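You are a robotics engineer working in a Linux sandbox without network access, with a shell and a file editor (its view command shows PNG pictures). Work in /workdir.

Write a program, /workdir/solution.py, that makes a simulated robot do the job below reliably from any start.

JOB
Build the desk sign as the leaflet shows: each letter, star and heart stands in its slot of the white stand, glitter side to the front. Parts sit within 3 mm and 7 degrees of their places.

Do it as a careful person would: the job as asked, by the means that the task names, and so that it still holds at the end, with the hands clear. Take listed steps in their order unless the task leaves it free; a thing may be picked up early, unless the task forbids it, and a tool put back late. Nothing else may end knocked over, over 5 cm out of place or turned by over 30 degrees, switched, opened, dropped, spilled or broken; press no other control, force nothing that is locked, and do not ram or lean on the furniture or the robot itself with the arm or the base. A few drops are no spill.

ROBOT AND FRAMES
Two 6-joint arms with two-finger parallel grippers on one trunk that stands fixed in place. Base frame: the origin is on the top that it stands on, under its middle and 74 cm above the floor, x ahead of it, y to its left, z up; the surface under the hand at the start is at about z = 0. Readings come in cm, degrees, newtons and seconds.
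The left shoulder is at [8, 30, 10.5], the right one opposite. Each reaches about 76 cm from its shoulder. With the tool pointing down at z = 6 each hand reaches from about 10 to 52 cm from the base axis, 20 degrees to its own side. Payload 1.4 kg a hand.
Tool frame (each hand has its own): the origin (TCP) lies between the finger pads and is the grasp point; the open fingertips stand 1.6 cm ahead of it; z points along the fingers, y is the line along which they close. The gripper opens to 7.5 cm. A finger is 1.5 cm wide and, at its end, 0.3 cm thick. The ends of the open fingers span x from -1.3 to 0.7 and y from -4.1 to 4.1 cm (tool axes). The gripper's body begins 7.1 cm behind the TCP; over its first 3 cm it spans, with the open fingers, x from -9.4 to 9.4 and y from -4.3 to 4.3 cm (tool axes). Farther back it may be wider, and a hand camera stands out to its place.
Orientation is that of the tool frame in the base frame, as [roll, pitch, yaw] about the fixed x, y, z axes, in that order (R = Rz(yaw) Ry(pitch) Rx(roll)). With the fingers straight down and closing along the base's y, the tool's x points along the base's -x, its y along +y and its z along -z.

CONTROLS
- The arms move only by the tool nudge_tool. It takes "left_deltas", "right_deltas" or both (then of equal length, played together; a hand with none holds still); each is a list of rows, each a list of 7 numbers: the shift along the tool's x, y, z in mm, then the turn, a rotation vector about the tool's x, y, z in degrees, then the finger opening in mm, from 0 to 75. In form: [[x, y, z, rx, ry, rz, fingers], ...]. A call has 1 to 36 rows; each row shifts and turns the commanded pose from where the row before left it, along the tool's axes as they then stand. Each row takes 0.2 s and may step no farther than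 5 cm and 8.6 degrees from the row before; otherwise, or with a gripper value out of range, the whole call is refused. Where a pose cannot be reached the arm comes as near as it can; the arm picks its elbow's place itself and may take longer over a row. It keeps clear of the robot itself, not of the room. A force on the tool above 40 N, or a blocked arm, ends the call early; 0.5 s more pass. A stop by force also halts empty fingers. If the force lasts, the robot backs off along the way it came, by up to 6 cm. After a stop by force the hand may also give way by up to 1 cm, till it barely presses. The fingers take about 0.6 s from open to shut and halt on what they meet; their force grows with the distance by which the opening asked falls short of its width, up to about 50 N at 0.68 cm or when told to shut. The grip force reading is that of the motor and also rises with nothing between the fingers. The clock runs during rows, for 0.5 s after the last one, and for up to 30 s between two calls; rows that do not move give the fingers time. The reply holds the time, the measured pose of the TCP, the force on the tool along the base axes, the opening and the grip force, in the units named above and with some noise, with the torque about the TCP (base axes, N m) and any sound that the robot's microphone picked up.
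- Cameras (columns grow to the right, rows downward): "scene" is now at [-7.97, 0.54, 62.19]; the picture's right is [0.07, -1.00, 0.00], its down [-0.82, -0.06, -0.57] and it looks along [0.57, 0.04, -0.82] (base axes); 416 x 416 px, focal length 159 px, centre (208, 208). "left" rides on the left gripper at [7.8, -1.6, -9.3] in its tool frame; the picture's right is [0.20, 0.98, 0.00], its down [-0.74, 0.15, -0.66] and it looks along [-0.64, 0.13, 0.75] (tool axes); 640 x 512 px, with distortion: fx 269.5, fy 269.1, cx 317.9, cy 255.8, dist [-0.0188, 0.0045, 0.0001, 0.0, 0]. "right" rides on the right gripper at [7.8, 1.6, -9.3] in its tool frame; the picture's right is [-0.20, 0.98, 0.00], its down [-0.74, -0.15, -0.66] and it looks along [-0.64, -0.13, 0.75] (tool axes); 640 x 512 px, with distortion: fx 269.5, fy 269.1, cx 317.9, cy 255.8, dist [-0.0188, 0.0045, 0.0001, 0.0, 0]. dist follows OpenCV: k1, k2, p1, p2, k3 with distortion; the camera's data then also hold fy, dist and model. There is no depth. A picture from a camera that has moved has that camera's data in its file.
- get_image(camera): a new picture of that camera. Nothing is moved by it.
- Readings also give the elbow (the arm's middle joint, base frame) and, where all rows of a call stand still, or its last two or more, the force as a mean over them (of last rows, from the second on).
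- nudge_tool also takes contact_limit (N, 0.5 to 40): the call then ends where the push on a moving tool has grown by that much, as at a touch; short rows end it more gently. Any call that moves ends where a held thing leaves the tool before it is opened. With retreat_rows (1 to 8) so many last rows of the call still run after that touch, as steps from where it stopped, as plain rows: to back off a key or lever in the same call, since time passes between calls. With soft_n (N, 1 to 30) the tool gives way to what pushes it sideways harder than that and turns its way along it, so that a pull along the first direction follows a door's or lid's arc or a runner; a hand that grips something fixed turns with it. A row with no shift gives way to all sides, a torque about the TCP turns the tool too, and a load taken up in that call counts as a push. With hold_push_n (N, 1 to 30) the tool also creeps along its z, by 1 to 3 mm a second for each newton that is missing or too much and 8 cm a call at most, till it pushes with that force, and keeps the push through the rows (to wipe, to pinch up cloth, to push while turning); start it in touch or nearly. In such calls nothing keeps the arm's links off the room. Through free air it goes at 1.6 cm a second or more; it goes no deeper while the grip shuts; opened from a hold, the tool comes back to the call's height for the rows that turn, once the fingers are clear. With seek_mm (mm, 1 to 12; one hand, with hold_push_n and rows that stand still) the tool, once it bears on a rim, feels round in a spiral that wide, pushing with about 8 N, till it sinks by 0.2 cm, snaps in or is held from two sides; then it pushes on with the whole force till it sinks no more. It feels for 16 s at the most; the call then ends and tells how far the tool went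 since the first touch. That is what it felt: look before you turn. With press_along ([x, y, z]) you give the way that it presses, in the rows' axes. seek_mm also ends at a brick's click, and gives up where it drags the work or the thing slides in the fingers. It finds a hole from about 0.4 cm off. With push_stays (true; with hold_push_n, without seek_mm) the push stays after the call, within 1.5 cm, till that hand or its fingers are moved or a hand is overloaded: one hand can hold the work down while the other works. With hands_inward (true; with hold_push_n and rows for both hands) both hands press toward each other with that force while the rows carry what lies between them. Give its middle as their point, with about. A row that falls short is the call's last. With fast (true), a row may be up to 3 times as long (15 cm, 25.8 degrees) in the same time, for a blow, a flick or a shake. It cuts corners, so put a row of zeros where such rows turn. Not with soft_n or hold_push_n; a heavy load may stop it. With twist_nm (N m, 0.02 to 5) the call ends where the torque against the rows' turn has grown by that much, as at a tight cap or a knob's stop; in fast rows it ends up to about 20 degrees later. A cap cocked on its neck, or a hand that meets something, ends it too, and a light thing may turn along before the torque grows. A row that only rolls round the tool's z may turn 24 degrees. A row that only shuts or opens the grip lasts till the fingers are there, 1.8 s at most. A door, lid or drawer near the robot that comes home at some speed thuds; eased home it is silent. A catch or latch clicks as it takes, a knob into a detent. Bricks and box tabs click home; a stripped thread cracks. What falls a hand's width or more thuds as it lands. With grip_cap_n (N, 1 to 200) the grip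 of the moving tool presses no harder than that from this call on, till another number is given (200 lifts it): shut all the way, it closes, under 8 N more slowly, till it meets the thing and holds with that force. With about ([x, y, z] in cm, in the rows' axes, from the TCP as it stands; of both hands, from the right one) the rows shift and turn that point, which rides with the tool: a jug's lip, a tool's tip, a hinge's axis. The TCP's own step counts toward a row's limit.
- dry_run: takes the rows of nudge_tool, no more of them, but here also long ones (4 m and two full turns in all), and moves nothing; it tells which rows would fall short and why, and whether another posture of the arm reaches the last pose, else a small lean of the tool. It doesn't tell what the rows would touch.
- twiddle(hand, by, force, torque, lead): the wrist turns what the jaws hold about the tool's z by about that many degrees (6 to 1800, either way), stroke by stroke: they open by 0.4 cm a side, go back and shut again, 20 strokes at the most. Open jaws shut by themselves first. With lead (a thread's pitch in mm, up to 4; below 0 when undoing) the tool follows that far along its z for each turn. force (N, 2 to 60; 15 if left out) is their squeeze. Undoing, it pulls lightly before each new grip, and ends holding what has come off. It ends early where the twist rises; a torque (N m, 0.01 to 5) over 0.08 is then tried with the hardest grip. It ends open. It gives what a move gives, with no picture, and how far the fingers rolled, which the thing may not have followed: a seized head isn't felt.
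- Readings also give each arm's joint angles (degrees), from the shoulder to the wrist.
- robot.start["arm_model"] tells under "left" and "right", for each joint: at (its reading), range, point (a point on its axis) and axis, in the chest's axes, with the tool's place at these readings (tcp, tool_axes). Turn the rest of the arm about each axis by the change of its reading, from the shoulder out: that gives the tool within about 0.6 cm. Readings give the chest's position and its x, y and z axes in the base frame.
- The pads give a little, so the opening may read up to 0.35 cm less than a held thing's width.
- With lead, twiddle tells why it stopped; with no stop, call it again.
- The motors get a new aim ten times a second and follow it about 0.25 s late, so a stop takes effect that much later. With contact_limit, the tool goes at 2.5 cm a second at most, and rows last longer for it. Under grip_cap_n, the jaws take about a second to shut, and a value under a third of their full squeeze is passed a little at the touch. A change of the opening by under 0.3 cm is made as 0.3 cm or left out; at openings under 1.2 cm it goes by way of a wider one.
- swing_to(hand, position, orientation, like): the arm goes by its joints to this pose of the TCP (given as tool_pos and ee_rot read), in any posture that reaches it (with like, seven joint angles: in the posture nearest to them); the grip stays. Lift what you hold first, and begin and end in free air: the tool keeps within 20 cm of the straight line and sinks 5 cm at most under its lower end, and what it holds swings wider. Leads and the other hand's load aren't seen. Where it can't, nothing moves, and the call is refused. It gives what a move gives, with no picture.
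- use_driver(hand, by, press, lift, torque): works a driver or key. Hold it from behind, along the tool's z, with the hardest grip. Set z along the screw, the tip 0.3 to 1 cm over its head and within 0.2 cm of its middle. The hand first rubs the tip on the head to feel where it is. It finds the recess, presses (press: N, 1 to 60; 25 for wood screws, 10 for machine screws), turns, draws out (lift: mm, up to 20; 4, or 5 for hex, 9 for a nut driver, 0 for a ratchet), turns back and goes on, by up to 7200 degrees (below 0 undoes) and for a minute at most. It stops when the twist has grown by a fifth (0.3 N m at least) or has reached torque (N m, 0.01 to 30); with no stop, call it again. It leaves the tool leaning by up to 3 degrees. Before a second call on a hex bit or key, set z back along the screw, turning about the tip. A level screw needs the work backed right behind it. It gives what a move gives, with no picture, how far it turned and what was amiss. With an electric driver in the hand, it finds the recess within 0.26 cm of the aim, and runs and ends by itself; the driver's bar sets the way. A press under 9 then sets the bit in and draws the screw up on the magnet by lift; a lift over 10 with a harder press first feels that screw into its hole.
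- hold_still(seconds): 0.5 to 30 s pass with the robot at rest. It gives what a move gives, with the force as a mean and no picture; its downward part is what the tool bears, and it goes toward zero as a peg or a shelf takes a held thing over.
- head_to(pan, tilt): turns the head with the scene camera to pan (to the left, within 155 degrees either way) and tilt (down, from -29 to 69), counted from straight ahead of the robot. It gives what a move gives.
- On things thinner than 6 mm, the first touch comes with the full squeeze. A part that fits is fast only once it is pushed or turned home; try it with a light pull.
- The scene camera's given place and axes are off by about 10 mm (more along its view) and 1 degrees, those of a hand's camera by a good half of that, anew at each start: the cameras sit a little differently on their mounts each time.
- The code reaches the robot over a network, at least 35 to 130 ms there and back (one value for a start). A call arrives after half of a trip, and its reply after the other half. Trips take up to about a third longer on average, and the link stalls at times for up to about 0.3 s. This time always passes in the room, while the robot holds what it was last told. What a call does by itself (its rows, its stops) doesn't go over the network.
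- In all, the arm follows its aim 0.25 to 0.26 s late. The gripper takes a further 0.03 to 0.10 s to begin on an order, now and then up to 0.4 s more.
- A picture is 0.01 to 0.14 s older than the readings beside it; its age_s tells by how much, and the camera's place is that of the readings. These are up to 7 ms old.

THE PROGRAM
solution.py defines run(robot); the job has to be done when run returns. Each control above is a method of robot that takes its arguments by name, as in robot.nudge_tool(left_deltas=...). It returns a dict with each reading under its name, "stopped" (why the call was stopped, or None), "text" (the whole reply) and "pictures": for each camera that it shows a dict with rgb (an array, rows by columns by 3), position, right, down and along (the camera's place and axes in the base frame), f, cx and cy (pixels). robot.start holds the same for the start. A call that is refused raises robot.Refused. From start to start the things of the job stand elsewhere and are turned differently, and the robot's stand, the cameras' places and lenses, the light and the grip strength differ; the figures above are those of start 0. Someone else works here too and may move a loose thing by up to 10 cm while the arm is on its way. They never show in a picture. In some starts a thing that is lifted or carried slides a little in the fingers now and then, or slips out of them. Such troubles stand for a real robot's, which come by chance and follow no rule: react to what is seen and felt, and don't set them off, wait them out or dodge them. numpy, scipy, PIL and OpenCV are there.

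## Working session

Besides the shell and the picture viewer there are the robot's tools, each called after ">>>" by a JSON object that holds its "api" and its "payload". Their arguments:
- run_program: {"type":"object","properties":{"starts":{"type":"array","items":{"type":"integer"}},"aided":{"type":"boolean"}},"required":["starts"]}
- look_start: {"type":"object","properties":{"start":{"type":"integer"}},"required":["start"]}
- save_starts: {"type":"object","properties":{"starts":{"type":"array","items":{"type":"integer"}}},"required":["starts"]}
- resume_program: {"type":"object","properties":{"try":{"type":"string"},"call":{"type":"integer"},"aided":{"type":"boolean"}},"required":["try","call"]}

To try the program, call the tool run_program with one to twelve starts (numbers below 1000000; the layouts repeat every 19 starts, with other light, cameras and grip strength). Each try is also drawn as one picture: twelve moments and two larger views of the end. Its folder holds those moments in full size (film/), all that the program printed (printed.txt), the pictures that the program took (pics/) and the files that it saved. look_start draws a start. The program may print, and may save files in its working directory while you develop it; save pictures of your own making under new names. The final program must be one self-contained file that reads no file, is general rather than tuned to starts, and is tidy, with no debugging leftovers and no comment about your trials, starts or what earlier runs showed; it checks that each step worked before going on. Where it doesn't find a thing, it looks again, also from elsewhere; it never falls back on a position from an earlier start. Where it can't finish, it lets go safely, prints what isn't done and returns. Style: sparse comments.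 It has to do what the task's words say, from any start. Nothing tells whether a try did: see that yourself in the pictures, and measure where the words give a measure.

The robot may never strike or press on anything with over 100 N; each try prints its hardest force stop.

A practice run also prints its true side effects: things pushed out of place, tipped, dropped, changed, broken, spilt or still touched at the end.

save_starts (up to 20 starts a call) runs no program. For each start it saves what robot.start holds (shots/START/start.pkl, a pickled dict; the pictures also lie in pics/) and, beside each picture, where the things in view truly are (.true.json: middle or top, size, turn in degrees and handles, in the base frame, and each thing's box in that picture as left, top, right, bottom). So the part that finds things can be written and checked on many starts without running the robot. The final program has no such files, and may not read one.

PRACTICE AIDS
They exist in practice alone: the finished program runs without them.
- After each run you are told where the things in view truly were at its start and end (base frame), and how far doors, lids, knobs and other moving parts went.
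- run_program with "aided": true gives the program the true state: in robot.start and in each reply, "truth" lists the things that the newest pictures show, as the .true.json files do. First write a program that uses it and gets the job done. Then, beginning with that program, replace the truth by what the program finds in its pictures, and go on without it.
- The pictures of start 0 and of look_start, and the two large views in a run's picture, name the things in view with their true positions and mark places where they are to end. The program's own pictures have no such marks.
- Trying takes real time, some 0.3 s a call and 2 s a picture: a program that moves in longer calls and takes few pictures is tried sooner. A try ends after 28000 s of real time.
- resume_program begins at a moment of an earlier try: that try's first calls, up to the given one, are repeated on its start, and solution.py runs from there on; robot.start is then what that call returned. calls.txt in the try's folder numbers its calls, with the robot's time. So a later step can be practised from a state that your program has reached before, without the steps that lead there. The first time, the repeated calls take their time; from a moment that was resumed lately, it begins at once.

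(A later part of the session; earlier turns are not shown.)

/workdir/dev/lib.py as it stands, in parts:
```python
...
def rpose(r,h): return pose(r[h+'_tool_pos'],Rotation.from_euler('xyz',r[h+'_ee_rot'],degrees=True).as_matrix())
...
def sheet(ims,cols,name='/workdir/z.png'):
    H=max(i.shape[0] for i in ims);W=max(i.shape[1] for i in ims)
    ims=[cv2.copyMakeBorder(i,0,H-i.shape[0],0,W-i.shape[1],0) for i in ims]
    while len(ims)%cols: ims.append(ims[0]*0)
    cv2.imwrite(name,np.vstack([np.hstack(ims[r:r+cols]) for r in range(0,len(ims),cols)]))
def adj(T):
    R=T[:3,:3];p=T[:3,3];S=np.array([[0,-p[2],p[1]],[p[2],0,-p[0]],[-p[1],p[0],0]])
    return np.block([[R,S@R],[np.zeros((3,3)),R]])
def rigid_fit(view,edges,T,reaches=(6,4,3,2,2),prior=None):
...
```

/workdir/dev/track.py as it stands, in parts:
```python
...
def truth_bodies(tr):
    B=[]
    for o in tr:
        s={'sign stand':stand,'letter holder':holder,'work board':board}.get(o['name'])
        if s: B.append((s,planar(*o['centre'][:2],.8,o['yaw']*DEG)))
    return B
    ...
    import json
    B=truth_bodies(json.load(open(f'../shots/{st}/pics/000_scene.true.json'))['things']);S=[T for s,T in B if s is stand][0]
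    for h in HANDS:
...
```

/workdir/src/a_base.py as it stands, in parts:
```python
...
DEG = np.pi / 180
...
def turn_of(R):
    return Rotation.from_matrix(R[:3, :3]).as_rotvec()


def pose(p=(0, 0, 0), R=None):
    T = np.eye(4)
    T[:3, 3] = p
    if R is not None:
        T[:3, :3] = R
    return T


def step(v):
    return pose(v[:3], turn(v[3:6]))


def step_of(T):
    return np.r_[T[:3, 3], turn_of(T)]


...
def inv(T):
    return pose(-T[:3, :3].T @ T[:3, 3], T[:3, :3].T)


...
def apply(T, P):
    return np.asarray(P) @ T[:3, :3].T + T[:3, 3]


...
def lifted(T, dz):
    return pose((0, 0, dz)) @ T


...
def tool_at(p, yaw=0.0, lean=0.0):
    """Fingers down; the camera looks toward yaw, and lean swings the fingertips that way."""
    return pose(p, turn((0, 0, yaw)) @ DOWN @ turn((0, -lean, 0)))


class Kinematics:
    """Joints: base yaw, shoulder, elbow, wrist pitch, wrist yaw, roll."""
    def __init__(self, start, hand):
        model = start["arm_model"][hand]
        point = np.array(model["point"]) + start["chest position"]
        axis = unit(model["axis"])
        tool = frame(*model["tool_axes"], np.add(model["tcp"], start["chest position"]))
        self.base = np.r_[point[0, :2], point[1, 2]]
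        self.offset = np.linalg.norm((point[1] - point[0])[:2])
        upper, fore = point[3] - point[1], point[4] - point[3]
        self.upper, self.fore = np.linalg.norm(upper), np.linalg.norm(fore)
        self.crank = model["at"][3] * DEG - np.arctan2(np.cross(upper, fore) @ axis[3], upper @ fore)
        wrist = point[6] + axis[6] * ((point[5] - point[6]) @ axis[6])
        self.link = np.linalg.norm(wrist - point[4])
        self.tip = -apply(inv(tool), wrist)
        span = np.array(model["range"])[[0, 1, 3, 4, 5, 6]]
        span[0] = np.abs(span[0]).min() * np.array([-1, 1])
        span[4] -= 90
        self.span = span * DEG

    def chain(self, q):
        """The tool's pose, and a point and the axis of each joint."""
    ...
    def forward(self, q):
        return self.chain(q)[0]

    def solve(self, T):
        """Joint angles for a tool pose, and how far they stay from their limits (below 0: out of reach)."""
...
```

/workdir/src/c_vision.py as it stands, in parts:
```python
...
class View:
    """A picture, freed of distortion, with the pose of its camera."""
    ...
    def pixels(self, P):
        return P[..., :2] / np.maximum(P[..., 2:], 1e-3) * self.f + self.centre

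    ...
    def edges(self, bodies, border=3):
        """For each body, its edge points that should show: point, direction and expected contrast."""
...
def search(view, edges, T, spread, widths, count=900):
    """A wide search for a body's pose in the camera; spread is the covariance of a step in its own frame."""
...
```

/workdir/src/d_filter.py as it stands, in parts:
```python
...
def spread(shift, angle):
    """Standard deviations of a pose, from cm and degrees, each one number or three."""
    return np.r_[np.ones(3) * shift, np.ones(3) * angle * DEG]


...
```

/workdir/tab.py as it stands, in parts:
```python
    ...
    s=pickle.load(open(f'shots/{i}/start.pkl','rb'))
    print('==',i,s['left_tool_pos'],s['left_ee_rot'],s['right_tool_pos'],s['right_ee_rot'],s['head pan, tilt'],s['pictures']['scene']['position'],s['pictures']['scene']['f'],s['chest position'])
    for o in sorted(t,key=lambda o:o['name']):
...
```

View /workdir/z.png

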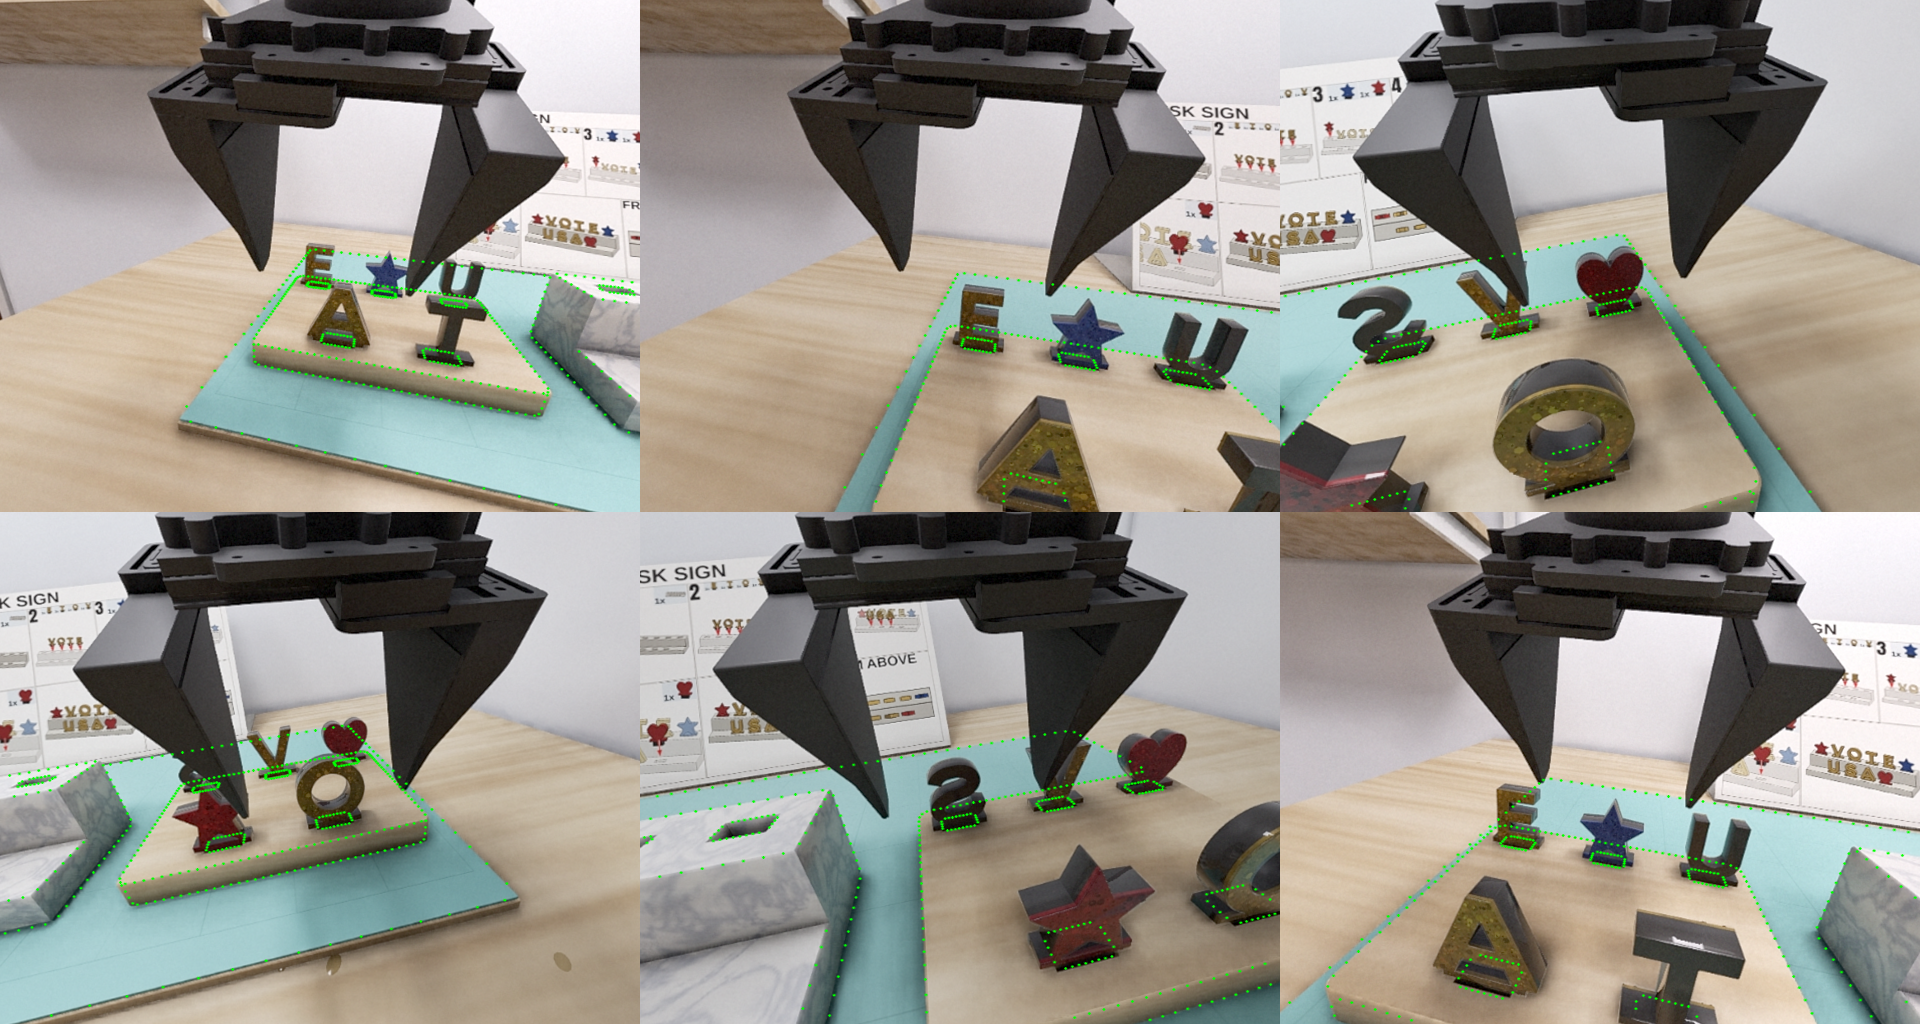

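```bash
cd /workdir/dev; cat > err2.py <<'E'
from lib import *
from scipy.optimize import least_squares
D=pickle.load(open('track.pkl','rb'));D2=pickle.load(open('track2.pkl','rb'))
def torque(k,q):
    T,P,A=k.chain(q)
    ms=[(P[1]+P[2])/2,(P[2]+P[3])/2,(P[3]+P[4])/2,P[4],apply(T,(-4,0,-9))];m=[1.3,1.0,.4,.4,.7]
    first=[1,2,3,4,5]
    return np.array([sum(np.cross(c-P[j],[0,0,-9.8*w])@A[j]/100 for c,w,f in zip(ms,m,first) if f>=j) for j in range(6)])
st=0
s=pickle.load(open(f'../shots/{st}/start.pkl','rb'))
for h in HANDS:
    k=Kinematics(s,h);O=[D[st,h,n] for n in range(40)]+[o for kk,o in D2.items() if kk[1]==h and kk!=('e','left',2)]
    M0=inv(rpose(s,h))@View(s['pictures'][h]).read
    Q=np.array([k.solve(o['read']@inv(M0))[0] for o in O]);tq=np.array([torque(k,q) for q in Q])
    print(h,'q range',Q[:40].min(0)/DEG,Q[:40].max(0)/DEG)
    def res(x,mode):
        r=[]
        for o,q,t in zip(O,Q,tq):
            dq=x[:6].copy()
            if 'f' in mode: dq+=x[15:21]*t
            if 'b' in mode: dq+=x[21:27]*np.tanh(t/.03)
            if 's' in mode: dq+=x[33:39]*(q-Q.mean(0))
            if 'h' in mode: dq+=x[39:45]*np.sin(q)+x[45:51]*np.cos(q)
            B=step(np.r_[x[12],x[13],x[51],x[52],x[53],0]) if 'w' in mode else np.eye(4)
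            Tt=B@k.forward(q+dq);e=step_of(inv(Tt)@o['C']@inv(M0@step(x[6:12])))
            r.append(np.r_[e[:3]*10,e[3:]/DEG*3])
        return np.array(r)
    for mode,n in(('',40),('',99),('f',99),('fb',99),('fs',99),('fh',99),('fw',99)):
        sg=np.r_[[.1]*6,[.6]*3,[.02]*3,.5,.5,.02,[.05]*6,[.03]*6,[.02]*6,[.05]*6,[.05]*12,.5,.02,.02]
        r=least_squares(lambda x:np.r_[res(x,mode)[:n].ravel(),x/sg],np.zeros(54),x_scale=sg,max_nfev=8);x=r.x
        R=res(x,mode)/[1,1,1,3,3,3]
        print('  ',mode.ljust(3),n,np.sqrt((R[:40]**2).mean(0)),np.sqrt((R[40:]**2).mean(0)),R[40:].mean(0))
        print('         off',x[:6]/DEG,'flex',x[15:21]/DEG,'mount',x[6:9],x[9:12]/DEG,(x[33:39]*100 if 's' in mode else x[39:51]/DEG if 'h' in mode else x[[12,13,51,52,53]]*[1,1,1,57,57] if 'w' in mode else ''))
E
python err2.py; python rect.py
```

```text
left q range [ -60.62  -49.29   54.6    26.46  -44.69 -100.11] [ -2.96  37.12 143.35  83.92  43.63  99.84]
       40 [2.47 1.75 3.26 0.5  0.35 0.33] [4.02 8.76 7.08 0.51 0.39 0.17] [ 3.2   8.45 -6.78 -0.33 -0.36 -0.05]
         off [-1.37 -1.76  2.07 -3.4  -0.15 -0.91] flex [0. 0. 0. 0. 0. 0.] mount [ 0.52 -0.04 -1.36] [-0.2   0.14  0.54] 
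       99 [2.99 2.93 3.28 0.56 0.38 0.36] [3.05 6.57 4.89 0.5  0.34 0.19] [ 2.09  6.15 -4.54 -0.19 -0.31 -0.03]
         off [-1.38 -1.41  2.33 -3.78 -0.45 -1.15] flex [0. 0. 0. 0. 0. 0.] mount [ 0.75  0.21 -1.68] [-0.49 -0.13  0.58] 
   f   99 [2.27 2.61 1.66 0.53 0.36 0.32] [3.72 6.37 2.92 0.2  0.34 0.14] [ 3.04  5.92 -2.3  -0.08  0.19 -0.04]
         off [-1.46 -3.34  8.29 -3.87 -0.51 -0.42] flex [ 0.    0.21 -1.11  1.5   2.99  0.4 ] mount [ 0.61  0.02 -1.41] [-0.42  0.38 -0.07] 
   fb  99 [2.2  2.67 1.63 0.52 0.37 0.31] [3.62 6.38 2.94 0.22 0.32 0.14] [ 2.94  5.93 -2.33 -0.08  0.16 -0.04]
         off [-1.47 -3.41  7.53 -3.95 -0.53 -0.4 ] flex [ 0.    0.21 -1.09  1.34  1.86  0.05] mount [ 0.61  0.03 -1.42] [-0.43  0.36 -0.1 ] 
   fs  99 [1.89 1.82 1.43 0.51 0.35 0.53] [1.88 2.59 2.35 0.34 0.38 0.81] [ 1.7   2.22 -1.8   0.26  0.13  0.76]
         off [ -1.08 -10.54  14.45  -3.67  -0.24   0.64] flex [ 0.    1.5  -2.31  1.75  3.96  0.75] mount [ 0.36 -0.1  -1.3 ] [-0.19  0.88 -0.62] [  2.65 -15.31   1.4   -0.65   2.7    0.35]
   fh  99 [1.75 1.69 1.09 0.48 0.4  0.48] [1.17 2.19 2.11 0.38 0.39 0.9 ] [ 1.04  1.84 -1.78  0.29  0.04  0.76]
         off [  1.36 -13.24  16.97  -6.71   0.02  -0.03] flex [ 0.    1.73 -2.52  2.13  0.07  0.47] mount [ 0.4   0.03 -1.37] [-0.27  0.72 -0.5 ] [  2.32 -11.18  -1.27   2.23  -0.37   0.35  -1.85   1.7   -0.48   1.49  -0.33   0.51]
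   fw  99 [0.56 0.64 0.37 0.15 0.16 0.16] [0.42 0.56 0.43 0.21 0.11 0.14] [-0.1   0.16  0.13 -0.08  0.02 -0.08]
         off [ 0.2  -0.67 -0.53 -2.94 -0.16  1.04] flex [-0.    0.06  0.02  0.32  1.21  0.09] mount [ 0.59 -0.14 -1.04] [ 0.15  0.07 -0.4 ] [-1.54 -0.16 -0.2   0.1  -0.11]
right q range [  17.68  -15.27   52.29   22.48  -47.58 -112.82] [ 74.38  38.46 128.12  83.88  35.04  84.9 ]
       40 [2.26 2.   1.98 0.39 0.31 0.21] [3.91 5.53 3.63 0.49 0.65 0.23] [-3.59  5.24  3.23 -0.41 -0.62  0.15]
         off [-2.22  2.11 -1.48  3.2  -2.43 -1.93] flex [0. 0. 0. 0. 0. 0.] mount [ 0.04  0.27 -0.01] [0.4  0.58 0.31] 
       99 [2.6  2.37 1.95 0.5  0.4  0.25] [2.65 4.03 2.68 0.35 0.43 0.18] [-2.24  3.54  2.14 -0.22 -0.41  0.08]
         off [-2.29  2.   -1.82  3.38 -2.58 -1.89] flex [0. 0. 0. 0. 0. 0.] mount [0.16 0.06 0.16] [0.41 0.64 0.28] 
   f   99 [2.09 2.27 1.57 0.52 0.39 0.25] [2.65 4.01 2.23 0.36 0.48 0.19] [-2.21  3.51  1.51 -0.24 -0.45  0.09]
         off [-2.29  2.1  -8.9   4.11 -2.55 -1.95] flex [ 0.    0.    1.24 -0.57  0.54 -0.68] mount [ 0.17 -0.07  0.27] [0.26 0.64 0.37] 
   fb  99 [2.11 2.24 1.59 0.51 0.39 0.25] [2.64 4.   2.2  0.37 0.47 0.18] [-2.21  3.53  1.48 -0.25 -0.44  0.06]
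         off [-2.29  1.92 -8.27  4.02 -2.55 -1.91] flex [ 0.    0.    1.26 -0.71  0.92 -0.11] mount [ 0.17 -0.05  0.26] [0.27 0.65 0.35] 
   fs  99 [1.93 1.7  1.31 0.43 0.33 0.41] [1.71 1.64 1.93 0.25 0.41 0.61] [-1.44  0.99  1.18 -0.04 -0.27  0.56]
         off [ -2.04   8.09 -13.78   2.78  -2.44  -2.28] flex [-0.   -0.96  2.33 -0.15 -0.37 -1.08] mount [0.22 0.31 0.  ] [0.32 0.24 0.74] [-2.03 11.22 -1.28  2.6  -0.61 -0.09]
   fh  99 [1.8  1.57 1.23 0.43 0.34 0.38] [1.3  1.33 1.79 0.25 0.47 0.63] [-0.87  0.88  1.16 -0.02 -0.21  0.55]
         off [ -0.67  11.27 -17.4    3.04  -1.82  -2.17] flex [-0.   -1.12  2.42  0.83  0.79 -1.03] mount [0.16 0.17 0.1 ] [0.33 0.34 0.55] [-1.74  8.1   2.98  1.2   0.26 -0.05 -0.5  -3.15 -0.11 -2.41 -0.7   0.13]
   fw  99 [0.72 0.83 0.53 0.19 0.29 0.16] [0.55 0.78 0.63 0.21 0.15 0.19] [-0.09 -0.03  0.07  0.04 -0.04  0.09]
         off [-1.15  0.22 -0.4   3.53 -3.25 -0.77] flex [ 0.    0.05  0.07  0.39  0.62 -0.16] mount [ 0.09  0.22 -0.02] [0.19 0.33 0.17] [ 1.58 -0.12 -0.68 -0.41 -0.95]
dict_values([(np.float64(100.0), np.float64(0.95))]) [ 0.77 -0.42 -1.06  0.15 -0.29  0.05]
dict_values([(np.float64(100.0), np.float64(0.98))]) [ 0.16 -0.02 -0.1   0.11  0.25  0.28]
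a_left_0 0 33:0.01 71:0.56 22:0.00 | e_left_0 0 21:0.21 23:0.61 | heart_right_0 0 36:0.05 19:0.00 | o_right_0 0 37:0.18 70:0.61 23:0.08 | s_right_0 0 45:0.85 44:0.60 19:1.00 | star_left_0 0 10:0.88 45:0.14 14:0.95 | star_right_0 0 82:0.78 54:0.89 19:0.10 | t_left_0 0 79:0.03 61:0.23 17:0.67 | u_left_0 0 53:0.50 28:0.12 15:0.87 | v_right_0 0 12:0.66 51:0.48 19:1.00 | 
```

```bash
cd /workdir/dev; cat > err3.py <<'E'
from lib import *
from scipy.optimize import least_squares
from track import truth_bodies
import json
D=pickle.load(open('track.pkl','rb'));D2=pickle.load(open('track2.pkl','rb'))
for st in (0,14,10):
  s=pickle.load(open(f'../shots/{st}/start.pkl','rb'));print(s['chest position'],s['chest axes'],s['arm_model']['left']['point'][:2],s['arm_model']['right']['point'][:2])
  for h in HANDS:
    k=Kinematics(s,h);O=[D[st,h,n] for n in range(40)]+[o for kk,o in D2.items() if st==0 and kk[1]==h and kk!=('e','left',2)]
    M0=inv(rpose(s,h))@View(s['pictures'][h]).read
    Q=np.array([k.solve(o['read']@inv(M0))[0] for o in O])
    def res(x):
        r=[]
        for o,q in zip(O,Q):
            B=pose(k.base)@step(np.r_[x[12:17],0])@pose(-k.base)
            Tt=B@k.forward(q+x[:6]);e=step_of(inv(Tt)@o['C']@inv(M0@step(x[6:12])))
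            r.append(np.r_[e[:3]*10,e[3:]/DEG*3])
        return np.array(r)
    sg=np.r_[[.1]*6,[.6]*3,[.02]*3,2,2,1,.02,.02]
    r=least_squares(lambda x:np.r_[res(x).ravel(),x/sg],np.zeros(17),x_scale=sg,max_nfev=12);x=r.x;sd=np.sqrt(np.diag(np.linalg.inv(r.jac.T@r.jac)))
    print(st,h,res(x).std(0)/[1,1,1,3,3,3],'off',x[:6]/DEG,'mount',x[6:9],x[9:12]/DEG,'base',x[12:15],x[15:]/DEG,'sd',sd[12:15],sd[15:]/DEG)
for st in range(19):
    s=pickle.load(open(f'../shots/{st}/start.pkl','rb'));B=truth_bodies(json.load(open(f'../shots/{st}/pics/000_scene.true.json'))['things'])
    v=View(s['pictures']['scene'])
    def alledges(C):
        E=v.edges([(s,inv(C)@T) for s,T in B])
        return [np.vstack(x) for x in zip(*[(apply(T,e[0]),e[1]@T[:3,:3].T,e[2]) for (s,T),e in zip(B,E)])]
    A=adj(v.T);sp=A@np.diag(spread(1.5,2.5)**2)@A.T
    T=search(v,alledges(v.T),inv(v.T),sp,(8,5,3,2));T,H,r,w=rigid_fit(v,alledges(inv(T)),T,(3,2,2));C=inv(T)
    print(st,round(v.f),round(np.mean((abs(r)<.8)&(w>0)),2),C[:3,3]-v.T[:3,3],turn_of(C[:3,:3]@v.T[:3,:3].T)/DEG,s['head pan, tilt'])
E
python err3.py
```

```text
[0.01, -0.0, 10.52] [[1.0, 0.0, 0.0], [0.0, 1.0, 0.0], [0.0, 0.0, 1.0]] [[6.0, 30.0, -4.09], [8.0, 29.98, 0.0]] [[6.0, -30.0, -4.09], [8.0, -29.98, 0.0]]
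0 left [0.55 0.64 0.47 0.19 0.19 0.17] off [ 0.3  -0.21 -0.6  -2.92 -0.04  1.07] mount [ 0.58 -0.01 -1.16] [ 0.25  0.06 -0.38] base [-1.61 -0.16 -0.29] [ 0.25 -0.05] sd [0.04 0.04 0.16] [0.07 0.1 ]
0 right [0.7  0.86 0.61 0.21 0.28 0.19] off [-1.2   0.61  0.1   3.44 -3.38 -0.76] mount [ 0.08  0.33 -0.13] [0.27 0.35 0.17] base [ 1.39 -0.06 -0.4 ] [-0.59 -0.99] sd [0.04 0.04 0.16] [0.09 0.11]
[-0.01, -0.01, 10.51] [[1.0, 0.0, 0.0], [0.0, 1.0, 0.0], [0.0, 0.0, 1.0]] [[6.0, 30.0, -4.09], [8.0, 29.98, 0.0]] [[6.0, -30.0, -4.09], [8.0, -29.98, 0.0]]
14 left [0.64 0.62 0.5  0.25 0.3  0.18] off [-0.38  0.12  0.12 -0.56 -2.   -0.24] mount [-0.33  1.06 -0.36] [-0.13 -0.09  0.22] base [-0.15 -0.33 -0.28] [ 0.1  -0.63] sd [0.05 0.05 0.22] [0.12 0.13]
14 right [0.54 0.83 0.62 0.17 0.18 0.2 ] off [ 0.19  0.74  0.42 -4.49  1.49 -2.62] mount [-0.25  0.36 -0.63] [ 0.22 -0.31 -0.21] base [-1.75  0.34  0.52] [ 0.24 -0.92] sd [0.09 0.07 0.2 ] [0.24 0.18]
[-0.01, 0.01, 10.51] [[1.0, 0.0, 0.0], [0.0, 1.0, 0.0], [0.0, 0.0, 1.0]] [[6.0, 30.0, -4.09], [8.0, 29.98, 0.0]] [[6.0, -30.0, -4.09], [8.0, -29.98, 0.0]]
10 left [0.67 0.58 0.67 0.18 0.24 0.16] off [-0.26  0.47 -0.3   0.22 -2.31 -1.96] mount [-0.05  0.06  0.05] [-0.05  0.36  0.3 ] base [-0.27 -0.28 -0.35] [ 0.13 -0.68] sd [0.07 0.05 0.2 ] [0.2  0.17]
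10 right [0.62 0.68 0.6  0.2  0.28 0.19] off [ 0.45  0.53 -0.6  -0.68  0.68  1.41] mount [ 0.33 -0.07 -1.18] [ 0.14 -0.08 -0.39] base [-0.54 -0.07 -0.28] [-0.37 -0.81] sd [0.06 0.05 0.18] [0.16 0.15]
0 159 0.81 [ 0.23 -0.16  0.08] [ 0.18  0.08 -0.15] [3.9, 55.2]
1 215 0.82 [-0.89 -0.61  0.05] [-0.45 -0.81  0.87] [13.0, 61.4]
2 198 0.78 [0.2  0.17 0.17] [ 0.09 -1.08 -1.02] [8.4, 48.8]
3 192 0.82 [ 1.35  0.06 -0.89] [-0.63 -0.7   0.19] [4.7, 63.5]
4 164 0.77 [-0.03 -0.11 -0.72] [-0.27  0.76 -0.06] [12.4, 46.7]
5 212 0.81 [-1.06 -0.74  1.91] [ 0.27 -0.5   0.59] [8.1, 46.7]
6 155 0.73 [ 0.63  0.43 -0.88] [ 0.84 -0.67 -0.08] [12.7, 49.3]
7 214 0.68 [ 1.16  0.19 -0.82] [ 0.56 -1.15  0.45] [9.0, 60.4]
8 204 0.78 [-0.51  0.29 -1.08] [ 0.82 -0.64 -0.75] [-1.6, 62.8]
9 175 0.76 [-2.34 -0.23 -0.81] [-0.01  0.71  1.33] [19.9, 52.4]
10 179 0.77 [ 0.02 -0.29 -0.13] [ 0.27 -0.15  0.49] [0.8, 48.4]
11 211 0.74 [ 0.87  0.22 -0.82] [ 0.81 -1.33 -0.2 ] [7.9, 50.7]
12 187 0.8 [ 0.64  0.94 -0.12] [-0.02 -0.35  0.34] [15.7, 54.0]
13 161 0.83 [-0.84 -0.94  0.87] [ 0.81 -0.25 -0.71] [17.2, 65.5]
14 168 0.76 [-1.09 -1.07  0.76] [ 0.73 -0.38  0.48] [10.6, 61.4]
15 166 0.8 [ 0.19 -0.43  0.66] [-0.55 -1.48 -0.19] [-3.0, 48.9]
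16 160 0.79 [-2.   -0.07  2.09] [0.44 0.52 0.05] [6.9, 57.9]
17 157 0.79 [ 0.74 -0.19 -0.15] [-0.9  -0.35  0.05] [0.4, 62.2]
18 173 0.78 [-0.02 -0.44  0.6 ] [-0.65 -1.16 -0.68] [-1.8, 53.6]
```

```bash
cd /workdir/dev; cat > rect.py <<'E'
from lib import *
import json
from scipy.optimize import least_squares
tr=json.load(open(f'../shots/0/pics/000_scene.true.json'))['things']
s=pickle.load(open('../shots/0/start.pkl','rb'))
D=pickle.load(open('track.pkl','rb'));D2=pickle.load(open('track2.pkl','rb'))
parts=[o for o in tr if o['name'].startswith('standing')]
out=[]
for h in HANDS:
    k=Kinematics(s,h);K=[kk for kk in D2 if kk[1]==h];O=[D2[kk] for kk in K]
    M0=inv(rpose(s,h))@View(s['pictures'][h]).read
    Q=np.array([k.solve(o['read']@inv(M0))[0] for o in O])
    cam=lambda x,q:pose(k.base)@step(np.r_[x[12:17],0])@pose(-k.base)@k.forward(q+x[:6])@M0@step(x[6:12])
    def res(x):
        r=[]
        for o,q in zip(O,Q):
            e=step_of(inv(o['C'])@cam(x,q));r.append(np.r_[e[:3]*10,e[3:]/DEG*3])
        return np.array(r)
    sg=np.r_[[.1]*6,[.6]*3,[.02]*3,2,2,1,.02,.02]
    x=least_squares(lambda x:np.r_[res(x).ravel(),x/sg],np.zeros(17),x_scale=sg,loss='cauchy').x
    for kk,o,q in zip(K,O,Q):
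        C=cam(x,q);e=step_of(inv(C)@o['C'])
        if np.abs(e[:3]).max()<.2: C=C@step(e*.6)
        p=[p for p in parts if p['name'].split()[1]==kk[0] and p['centre'][1]*(1 if h=='left' else -1)>0][0]
        out.append((kk[0],h,kk[2],o['f'],C,p))
pickle.dump(out,open('rect.pkl','wb'))
ims=[]
for name,h,j,f,C,o in sorted(out,key=lambda o:o[:3]):
    if j: continue
    v=View(pickle.load(open(f,'rb'))['pic'])
    S=80;X,Z=np.meshgrid((np.arange(400)-200)/S,5.95-np.arange(400)/S)
    P=np.stack([np.full_like(X,o['centre'][0]-.6),o['centre'][1]-X,1.3+Z],-1)
    u=v.pixels(apply(inv(C),P)).astype(np.float32);im=cv2.remap(v.rgb,u[...,0],u[...,1],cv2.INTER_CUBIC)
    im=(255*(np.clip(im,0,255)/255)**.5).astype(np.uint8)[...,::-1].copy()
    for x in range(-2,3):
        for z in range(2,6): cv2.drawMarker(im,(200+x*S,int((5.95-z)*S)),(0,0,255),0,7)
    ims.append(im)
sheet(ims,4)
E
python rect.py
```

```text
(no output)
```

View /workdir/z.png

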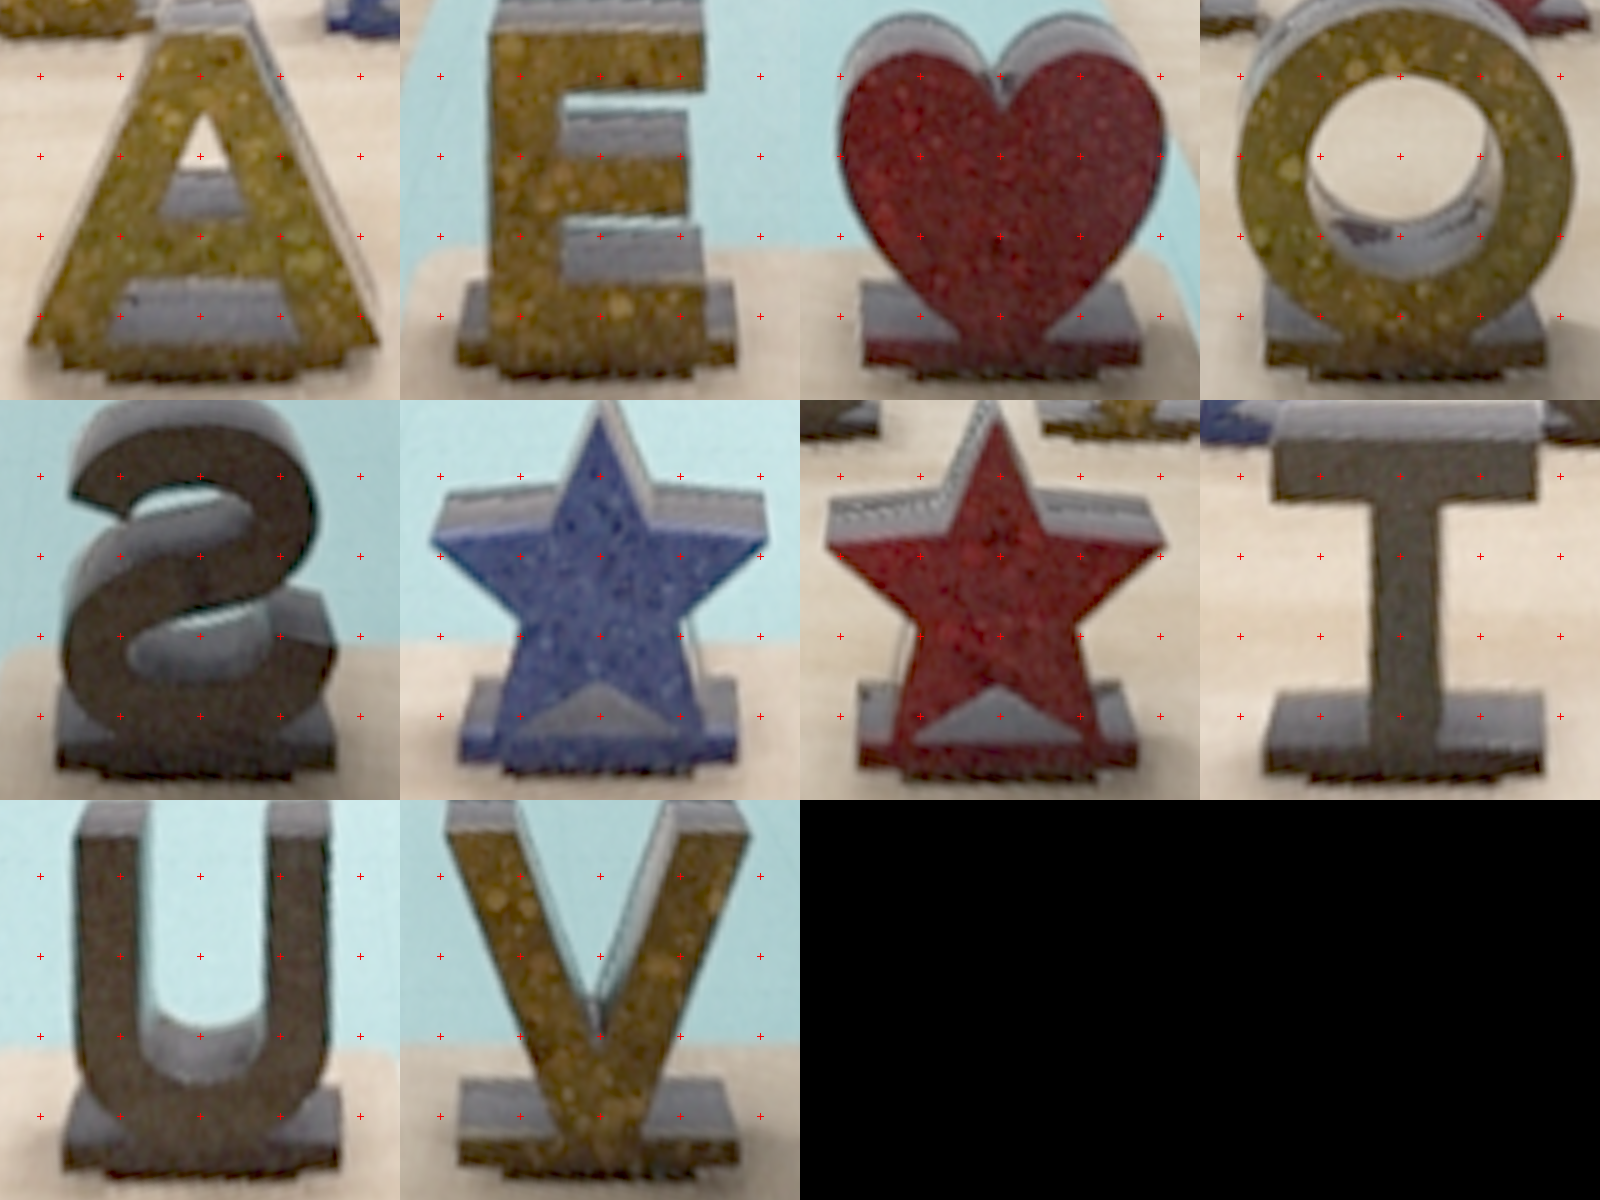

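```bash
cd /workdir/dev; cat > e5.py <<'E'
def run(robot):
    rng=np.random.default_rng(1);log=[]
    for h,p,yaw,lean in (('left',(34,12,16),-90,20),('right',(30,-3,12),90,20)):
        k=Kinematics(robot.start,h);cmd=pose(robot.start[h+'_tool_pos'],Rotation.from_euler('xyz',robot.start[h+'_ee_rot'],degrees=True).as_matrix())
        def play(Ts):
            nonlocal cmd
            rows=[]
            for T in Ts:
                v=step_of(inv(cmd)@T);rows.append([float(x) for x in (*v[:3]*10,*v[3:]/DEG,40)]);cmd=T
            for j in range(0,len(rows),36): r=robot.nudge_tool(**{h+'_deltas':rows[j:j+36]})
            return r,pose(r[h+'_tool_pos'],Rotation.from_euler('xyz',r[h+'_ee_rot'],degrees=True).as_matrix())
        def line(q0,q1,n): return [k.forward(q0+(q1-q0)*(i+1)/n) for i in range(n)]
        T0=tool_at(p,yaw*DEG,lean*DEG);q0=k.solve(cmd)[0];q1,sp=k.solve(T0);print(q1/DEG,sp/DEG)
        qm=(q0+q1)/2-np.array([0,.2,0,0,0,0]);play(line(q0,qm,16)+line(qm,q1,16))
        for style,(up,n1,n2,side) in enumerate([(2,2,2,2),(2,5,5,2),(1.2,3,8,1.2),(3,3,3,3),(2,10,10,2)]):
            E=[]
            for i in range(8):
                T=pose(rng.uniform(-.25,.25,3))@T0
                qa=k.solve(lifted(T,up))[0]+np.array([1,0,0,0,1,1])*side*DEG;qb=k.solve(lifted(T,up/2))[0];qc=k.solve(T)[0]
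                r,M=play(line(k.solve(cmd)[0],qa,3)+[k.forward(qa)]+line(qa,qb,n1)+line(qb,qc,n2)+[T])
                T2=lifted(T,-.3);r,M2=play([T,T]) ;r,M3=play([lifted(T,-.1),lifted(T,-.2),T2,T2]);r,M4=play([lifted(T,-.4),lifted(T,-.5),lifted(T,-.6),lifted(T,-.6)])
                E.append(np.r_[(M[:3,3]-T[:3,3])*10,(k.solve(M)[0]-qc)/DEG,(M2-M)[:3,3]*10,(M3-M2)[:3,3]*10,(M4-M3)[:3,3]*10])
            np.set_printoptions(linewidth=200,suppress=True,precision=2)
            print(h,style,'\n mean',np.mean(E,0),'\n std ',np.std(E,0));log.append(E)
        q0=k.solve(cmd)[0];q1=k.solve(tool_at((35,30 if h=='left' else -30,15)))[0];qm=(q0+q1)/2-np.array([0,.2,0,0,0,0]);play(line(q0,qm,16)+line(qm,q1,16))
    import pickle;pickle.dump(log,open('log.pkl','wb'))
E
cat ../src/a_base.py e5.py > ../solution.py
```

```text
(no output)
```

>>> {"api": "run_program", "payload": {"starts": [0,3], "aided": true}}

```text
start 0: the program ran to its end; ended at 614 s after 324 calls; force stops 0; side effects: none; picture: runs/007_start0/film.png
truly, at the start (base frame, cm): sign stand middle [32.0, 4.2, 3.9], turned -90.0 degrees; standing star middle [29.0, -21.7, 4.1], turned -90.0 degrees; standing v letter middle [38.0, -25.3, 4.0], turned -90.0 degrees; standing o letter middle [29.0, -28.9, 4.2], turned -90.0 degrees; standing t letter middle [29.0, 30.1, 4.0], turned 90.0 degrees; standing e letter middle [38.0, 40.5, 4.0], turned -90.0 degrees; standing star middle [38.0, 33.7, 4.1], turned -90.0 degrees; standing u letter middle [38.0, 26.9, 4.1], turned 90.0 degrees; standing s letter middle [38.0, -18.5, 4.1], turned 90.0 degrees; standing a letter middle [29.0, 37.3, 4.1], turned -90.0 degrees; standing heart middle [38.0, -32.1, 3.9], turned -90.0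 degrees; letter holder middle [33.5, 33.7, 1.7], turned -90.0 degrees; letter holder middle [33.5, -25.3, 1.7], turned -90.0 degrees; work board middle [39.0, 4.2, 0.4], turned -90.0 degrees; sign leaflet middle [67.8, 0.7, 13.3], turned -90.0 degrees
truly, at the end (base frame, cm): sign stand middle [32.0, 4.2, 3.9], turned -90.0 degrees; standing star middle [29.0, -21.7, 4.1], turned -90.0 degrees; standing v letter middle [38.0, -25.3, 4.0], turned -90.0 degrees; standing o letter middle [29.0, -28.9, 4.2], turned -90.0 degrees; standing t letter middle [29.0, 30.1, 4.0], turned 90.0 degrees; standing e letter middle [38.0, 40.5, 4.0], turned -90.0 degrees; standing star middle [38.0, 33.7, 4.1], turned -90.0 degrees; standing u letter middle [38.0, 26.9, 4.1], turned 90.0 degrees; standing s letter middle [38.0, -18.5, 4.1], turned 90.0 degrees; standing a letter middle [29.0, 37.3, 4.1], turned -90.0 degrees; standing heart middle [38.0, -32.1, 3.9], turned -90.0 degrees; letter holder middle [33.5, -25.3, 1.7], turned -90.0 degrees; letter holder middle [33.5, 33.7, 1.7], turned -90.0 degrees; work board middle [39.0, 4.2, 0.4], turned -90.0 degrees; sign leaflet middle [67.8, 0.7, 13.3], turned -90.0 degrees
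[-30.43039405   9.1060771   85.95266868  74.49617566  17.15185258
  57.99014816] 13.503824340974017
left 0 
 mean [ 0.67 -0.35  1.32  0.17  0.42 -0.8   0.64  0.35  0.27 -0.04  0.   -0.05 -0.05 -0.29 -3.21  0.09 -0.18 -3.23] 
 std  [0.34 0.31 1.4  0.1  0.14 0.27 0.21 0.11 0.11 0.05 0.   0.05 0.39 0.35 0.78 0.43 0.47 0.72]
left 1 
 mean [ 0.58 -1.35  2.45  0.07  0.63 -1.3   0.98  0.45  0.19 -0.02 -0.01 -0.01 -0.07 -0.25 -3.15  0.09 -0.1  -2.72] 
 std  [0.36 0.5  1.37 0.12 0.11 0.35 0.26 0.12 0.15 0.04 0.03 0.03 0.39 0.47 0.92 0.34 0.18 0.58]
left 2 
 mean [ 0.46 -0.09  5.77  0.22  0.43 -1.82  1.55  0.4   0.23  0.01 -0.01 -0.02 -0.02 -0.06 -3.21  0.01 -0.11 -3.47] 
 std  [0.29 0.59 1.73 0.09 0.19 0.37 0.41 0.1  0.11 0.08 0.03 0.04 0.31 0.17 0.92 0.38 0.28 0.69]
left 3 
 mean [ 0.93  0.17  6.05  0.28  0.93 -2.51  2.2   0.38  0.34 -0.08  0.02 -0.01 -0.29 -0.1  -2.95  0.15 -0.26 -2.5 ] 
 std  [0.33 0.29 1.02 0.09 0.14 0.33 0.31 0.11 0.14 0.04 0.04 0.03 0.38 0.17 0.6  0.29 0.19 0.52]
left 4 
 mean [-0.29 -3.5  10.03 -0.32  1.03 -3.53  2.73  0.41 -0.24 -0.04  0.   -0.03 -0.09 -0.12 -2.97  0.18 -0.19 -2.96] 
 std  [0.57 1.47 1.78 0.26 0.19 0.51 0.3  0.06 0.2  0.05 0.05 0.04 0.33 0.26 0.67 0.46 0.35 0.49]
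[ 46.69  12.82  90.89  61.46 -13.57 -41.54] 26.54228661146377
right 0 
 mean [-1.12  1.09  2.5   0.47  0.03 -0.62  0.54  0.57  0.44 -0.   -0.04 -0.05  0.34 -0.1  -2.23  0.26  0.2  -2.5 ] 
 std  [0.25 0.77 1.8  0.12 0.31 0.33 0.25 0.14 0.15 0.05 0.05 0.07 0.49 0.38 0.57 0.56 0.41 0.61]
right 1 
 mean [-1.18  1.94  4.29  0.57  0.2  -1.24  0.98  0.63  0.78  0.   -0.08 -0.06  0.11 -0.01 -2.61  0.1   0.09 -2.49] 
 std  [0.31 0.57 1.49 0.11 0.23 0.21 0.14 0.13 0.25 0.   0.04 0.05 0.18 0.43 0.68 0.26 0.41 0.9 ]
right 2 
 mean [-1.55  2.03  6.44  0.59  0.12 -1.62  1.37  0.58  0.91  0.01 -0.06 -0.06 -0.3  -0.31 -3.2   0.07  0.01 -2.89] 
 std  [0.46 0.73 0.75 0.1  0.18 0.26 0.14 0.14 0.12 0.03 0.05 0.05 0.3  0.33 0.8  0.19 0.3  0.62]
right 3 
 mean [-2.1   1.75  7.74  0.67  0.24 -2.1   1.97  0.69  0.98  0.01 -0.08 -0.04  0.21  0.16 -2.8  -0.13 -0.28 -3.16] 
 std  [0.3  0.74 1.71 0.1  0.25 0.42 0.3  0.12 0.18 0.03 0.04 0.05 0.33 0.42 0.9  0.35 0.31 0.91]
right 4 
 mean [-1.26  4.02 11.67  0.83  0.67 -3.51  2.8   0.76  1.22 -0.03 -0.06 -0.04  0.23  0.17 -2.64  0.06  0.16 -2.56] 
 std  [0.47 0.68 2.38 0.08 0.22 0.52 0.32 0.13 0.09 0.04 0.05 0.05 0.16 0.16 0.58 0.34 0.31 0.67]

start 3: the program ran to its end; ended at 612 s after 324 calls; force stops 0; side effects: none; picture: runs/007_start3/film.png
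truly, at the start (base frame, cm): sign stand middle [32.0, 4.2, 3.9], turned -90.0 degrees; standing star middle [29.0, -21.7, 4.1], turned -90.0 degrees; standing v letter middle [38.0, -25.3, 4.0], turned -90.0 degrees; standing o letter middle [29.0, -28.9, 4.2], turned -90.0 degrees; standing t letter middle [29.0, 30.1, 4.0], turned 90.0 degrees; standing e letter middle [38.0, 40.5, 4.0], turned -90.0 degrees; standing star middle [38.0, 33.7, 4.1], turned -90.0 degrees; standing u letter middle [38.0, 26.9, 4.1], turned 90.0 degrees; standing s letter middle [38.0, -18.5, 4.1], turned 90.0 degrees; standing a letter middle [29.0, 37.3, 4.1], turned -90.0 degrees; standing heart middle [38.0, -32.1, 3.9], turned -90.0 degrees; letter holder middle [33.5, 33.7, 1.7], turned -90.0 degrees; letter holder middle [33.5, -25.3, 1.7], turned -90.0 degrees; work board middle [39.0, 4.2, 0.4], turned -90.0 degrees; sign leaflet middle [68.2, 1.0, 13.3], turned -90.0 degrees
truly, at the end (base frame, cm): sign stand middle [32.0, 4.2, 3.9], turned -90.0 degrees; standing star middle [29.0, -21.7, 4.1], turned -90.0 degrees; standing v letter middle [38.0, -25.3, 4.0], turned -90.0 degrees; standing o letter middle [29.0, -28.9, 4.2], turned -90.0 degrees; standing t letter middle [29.0, 30.1, 4.0], turned 90.0 degrees; standing e letter middle [38.0, 40.5, 4.0], turned -90.0 degrees; standing star middle [38.0, 33.7, 4.1], turned -90.0 degrees; standing u letter middle [38.0, 26.9, 4.1], turned 90.0 degrees; standing s letter middle [38.0, -18.5, 4.1], turned 90.0 degrees; standing a letter middle [29.0, 37.3, 4.1], turned -90.0 degrees; standing heart middle [38.0, -32.1, 3.9], turned -90.0 degrees; letter holder middle [33.5, -25.3, 1.7], turned -90.0 degrees; letter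 holder middle [33.5, 33.7, 1.7], turned -90.0 degrees; work board middle [39.0, 4.2, 0.4], turned -90.0 degrees; sign leaflet middle [68.2, 1.0, 13.3], turned -90.0 degrees
[-30.43037036   9.15362717  85.84479391  74.55650755  17.15185688
  57.99017254] 13.4434924500287
left 0 
 mean [ 0.54 -0.13  0.63  0.18  0.53 -0.78  0.7   0.34  0.28 -0.06  0.01 -0.03 -0.16 -0.11 -3.15  0.1  -0.56 -2.82] 
 std  [0.18 0.46 1.01 0.06 0.17 0.26 0.21 0.14 0.12 0.05 0.03 0.04 0.39 0.44 0.64 0.47 0.36 0.86]
left 1 
 mean [ 0.42 -0.97  2.15  0.13  0.7  -1.33  1.11  0.49  0.19 -0.04  0.   -0.02 -0.04 -0.12 -3.29 -0.1  -0.13 -2.74] 
 std  [0.41 0.4  0.7  0.12 0.06 0.19 0.14 0.15 0.19 0.05 0.   0.04 0.49 0.24 1.15 0.61 0.36 1.  ]
left 2 
 mean [ 0.3   0.35  4.88  0.27  0.48 -1.69  1.55  0.41  0.28 -0.01  0.    0.   -0.03 -0.19 -3.05  0.25 -0.08 -3.15] 
 std  [0.57 0.86 1.4  0.16 0.25 0.21 0.19 0.09 0.17 0.03 0.   0.   0.49 0.33 0.7  0.31 0.29 0.71]
left 3 
 mean [ 0.55  0.33  5.64  0.36  0.88 -2.36  2.18  0.57  0.43 -0.05  0.   -0.04 -0.21 -0.15 -2.51 -0.14  0.01 -3.33] 
 std  [0.51 0.55 0.79 0.12 0.2  0.38 0.26 0.19 0.11 0.05 0.   0.05 0.56 0.4  0.77 0.36 0.42 0.89]
left 4 
 mean [-0.38 -3.3   9.74 -0.27  1.11 -3.56  2.83  0.46 -0.2  -0.03  0.02  0.02 -0.01  0.   -2.95 -0.03 -0.21 -2.83] 
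 std  [0.41 1.73 1.64 0.35 0.19 0.56 0.31 0.18 0.3  0.07 0.04 0.04 0.35 0.27 0.51 0.24 0.27 0.57]
[ 46.68  12.84  90.83  61.5  -13.57 -41.54] 26.501464598593017
right 0 
 mean [-0.62  0.89  3.17  0.3   0.12 -0.89  0.76  0.38  0.49 -0.03 -0.04 -0.01  0.34 -0.06 -2.69  0.06  0.03 -3.02] 
 std  [0.44 0.61 2.4  0.05 0.3  0.43 0.32 0.09 0.1  0.04 0.05 0.03 0.47 0.44 1.02 0.36 0.25 0.57]
right 1 
 mean [-0.57  1.82  4.75  0.43  0.32 -1.49  1.18  0.49  0.66  0.   -0.04 -0.05 -0.04 -0.16 -2.94  0.08  0.17 -2.6 ] 
 std  [0.52 0.45 1.3  0.11 0.21 0.26 0.23 0.12 0.12 0.   0.05 0.05 0.21 0.39 0.36 0.46 0.33 0.71]
right 2 
 mean [-1.27  1.62  6.28  0.49  0.24 -1.75  1.56  0.52  0.78  0.   -0.04 -0.02 -0.06 -0.12 -2.7   0.1   0.17 -2.6 ] 
 std  [0.48 0.68 1.62 0.08 0.16 0.26 0.2  0.1  0.07 0.   0.05 0.04 0.41 0.55 0.87 0.27 0.34 0.83]
right 3 
 mean [-1.81  1.69  6.97  0.6   0.37 -2.09  1.95  0.62  0.9   0.   -0.04 -0.04  0.14 -0.29 -3.04  0.11  0.31 -2.35] 
 std  [0.31 0.51 1.16 0.13 0.22 0.26 0.22 0.2  0.18 0.   0.05 0.05 0.34 0.39 0.66 0.19 0.42 0.43]
right 4 
 mean [-1.02  4.13 12.87  0.77  0.63 -3.71  2.93  0.67  1.21 -0.01  0.01 -0.09 -0.06  0.18 -2.81  0.04 -0.1  -3.19] 
 std  [0.74 1.21 3.11 0.11 0.22 0.77 0.45 0.14 0.18 0.03 0.03 0.06 0.21 0.4  0.58 0.33 0.41 0.9 ]
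```

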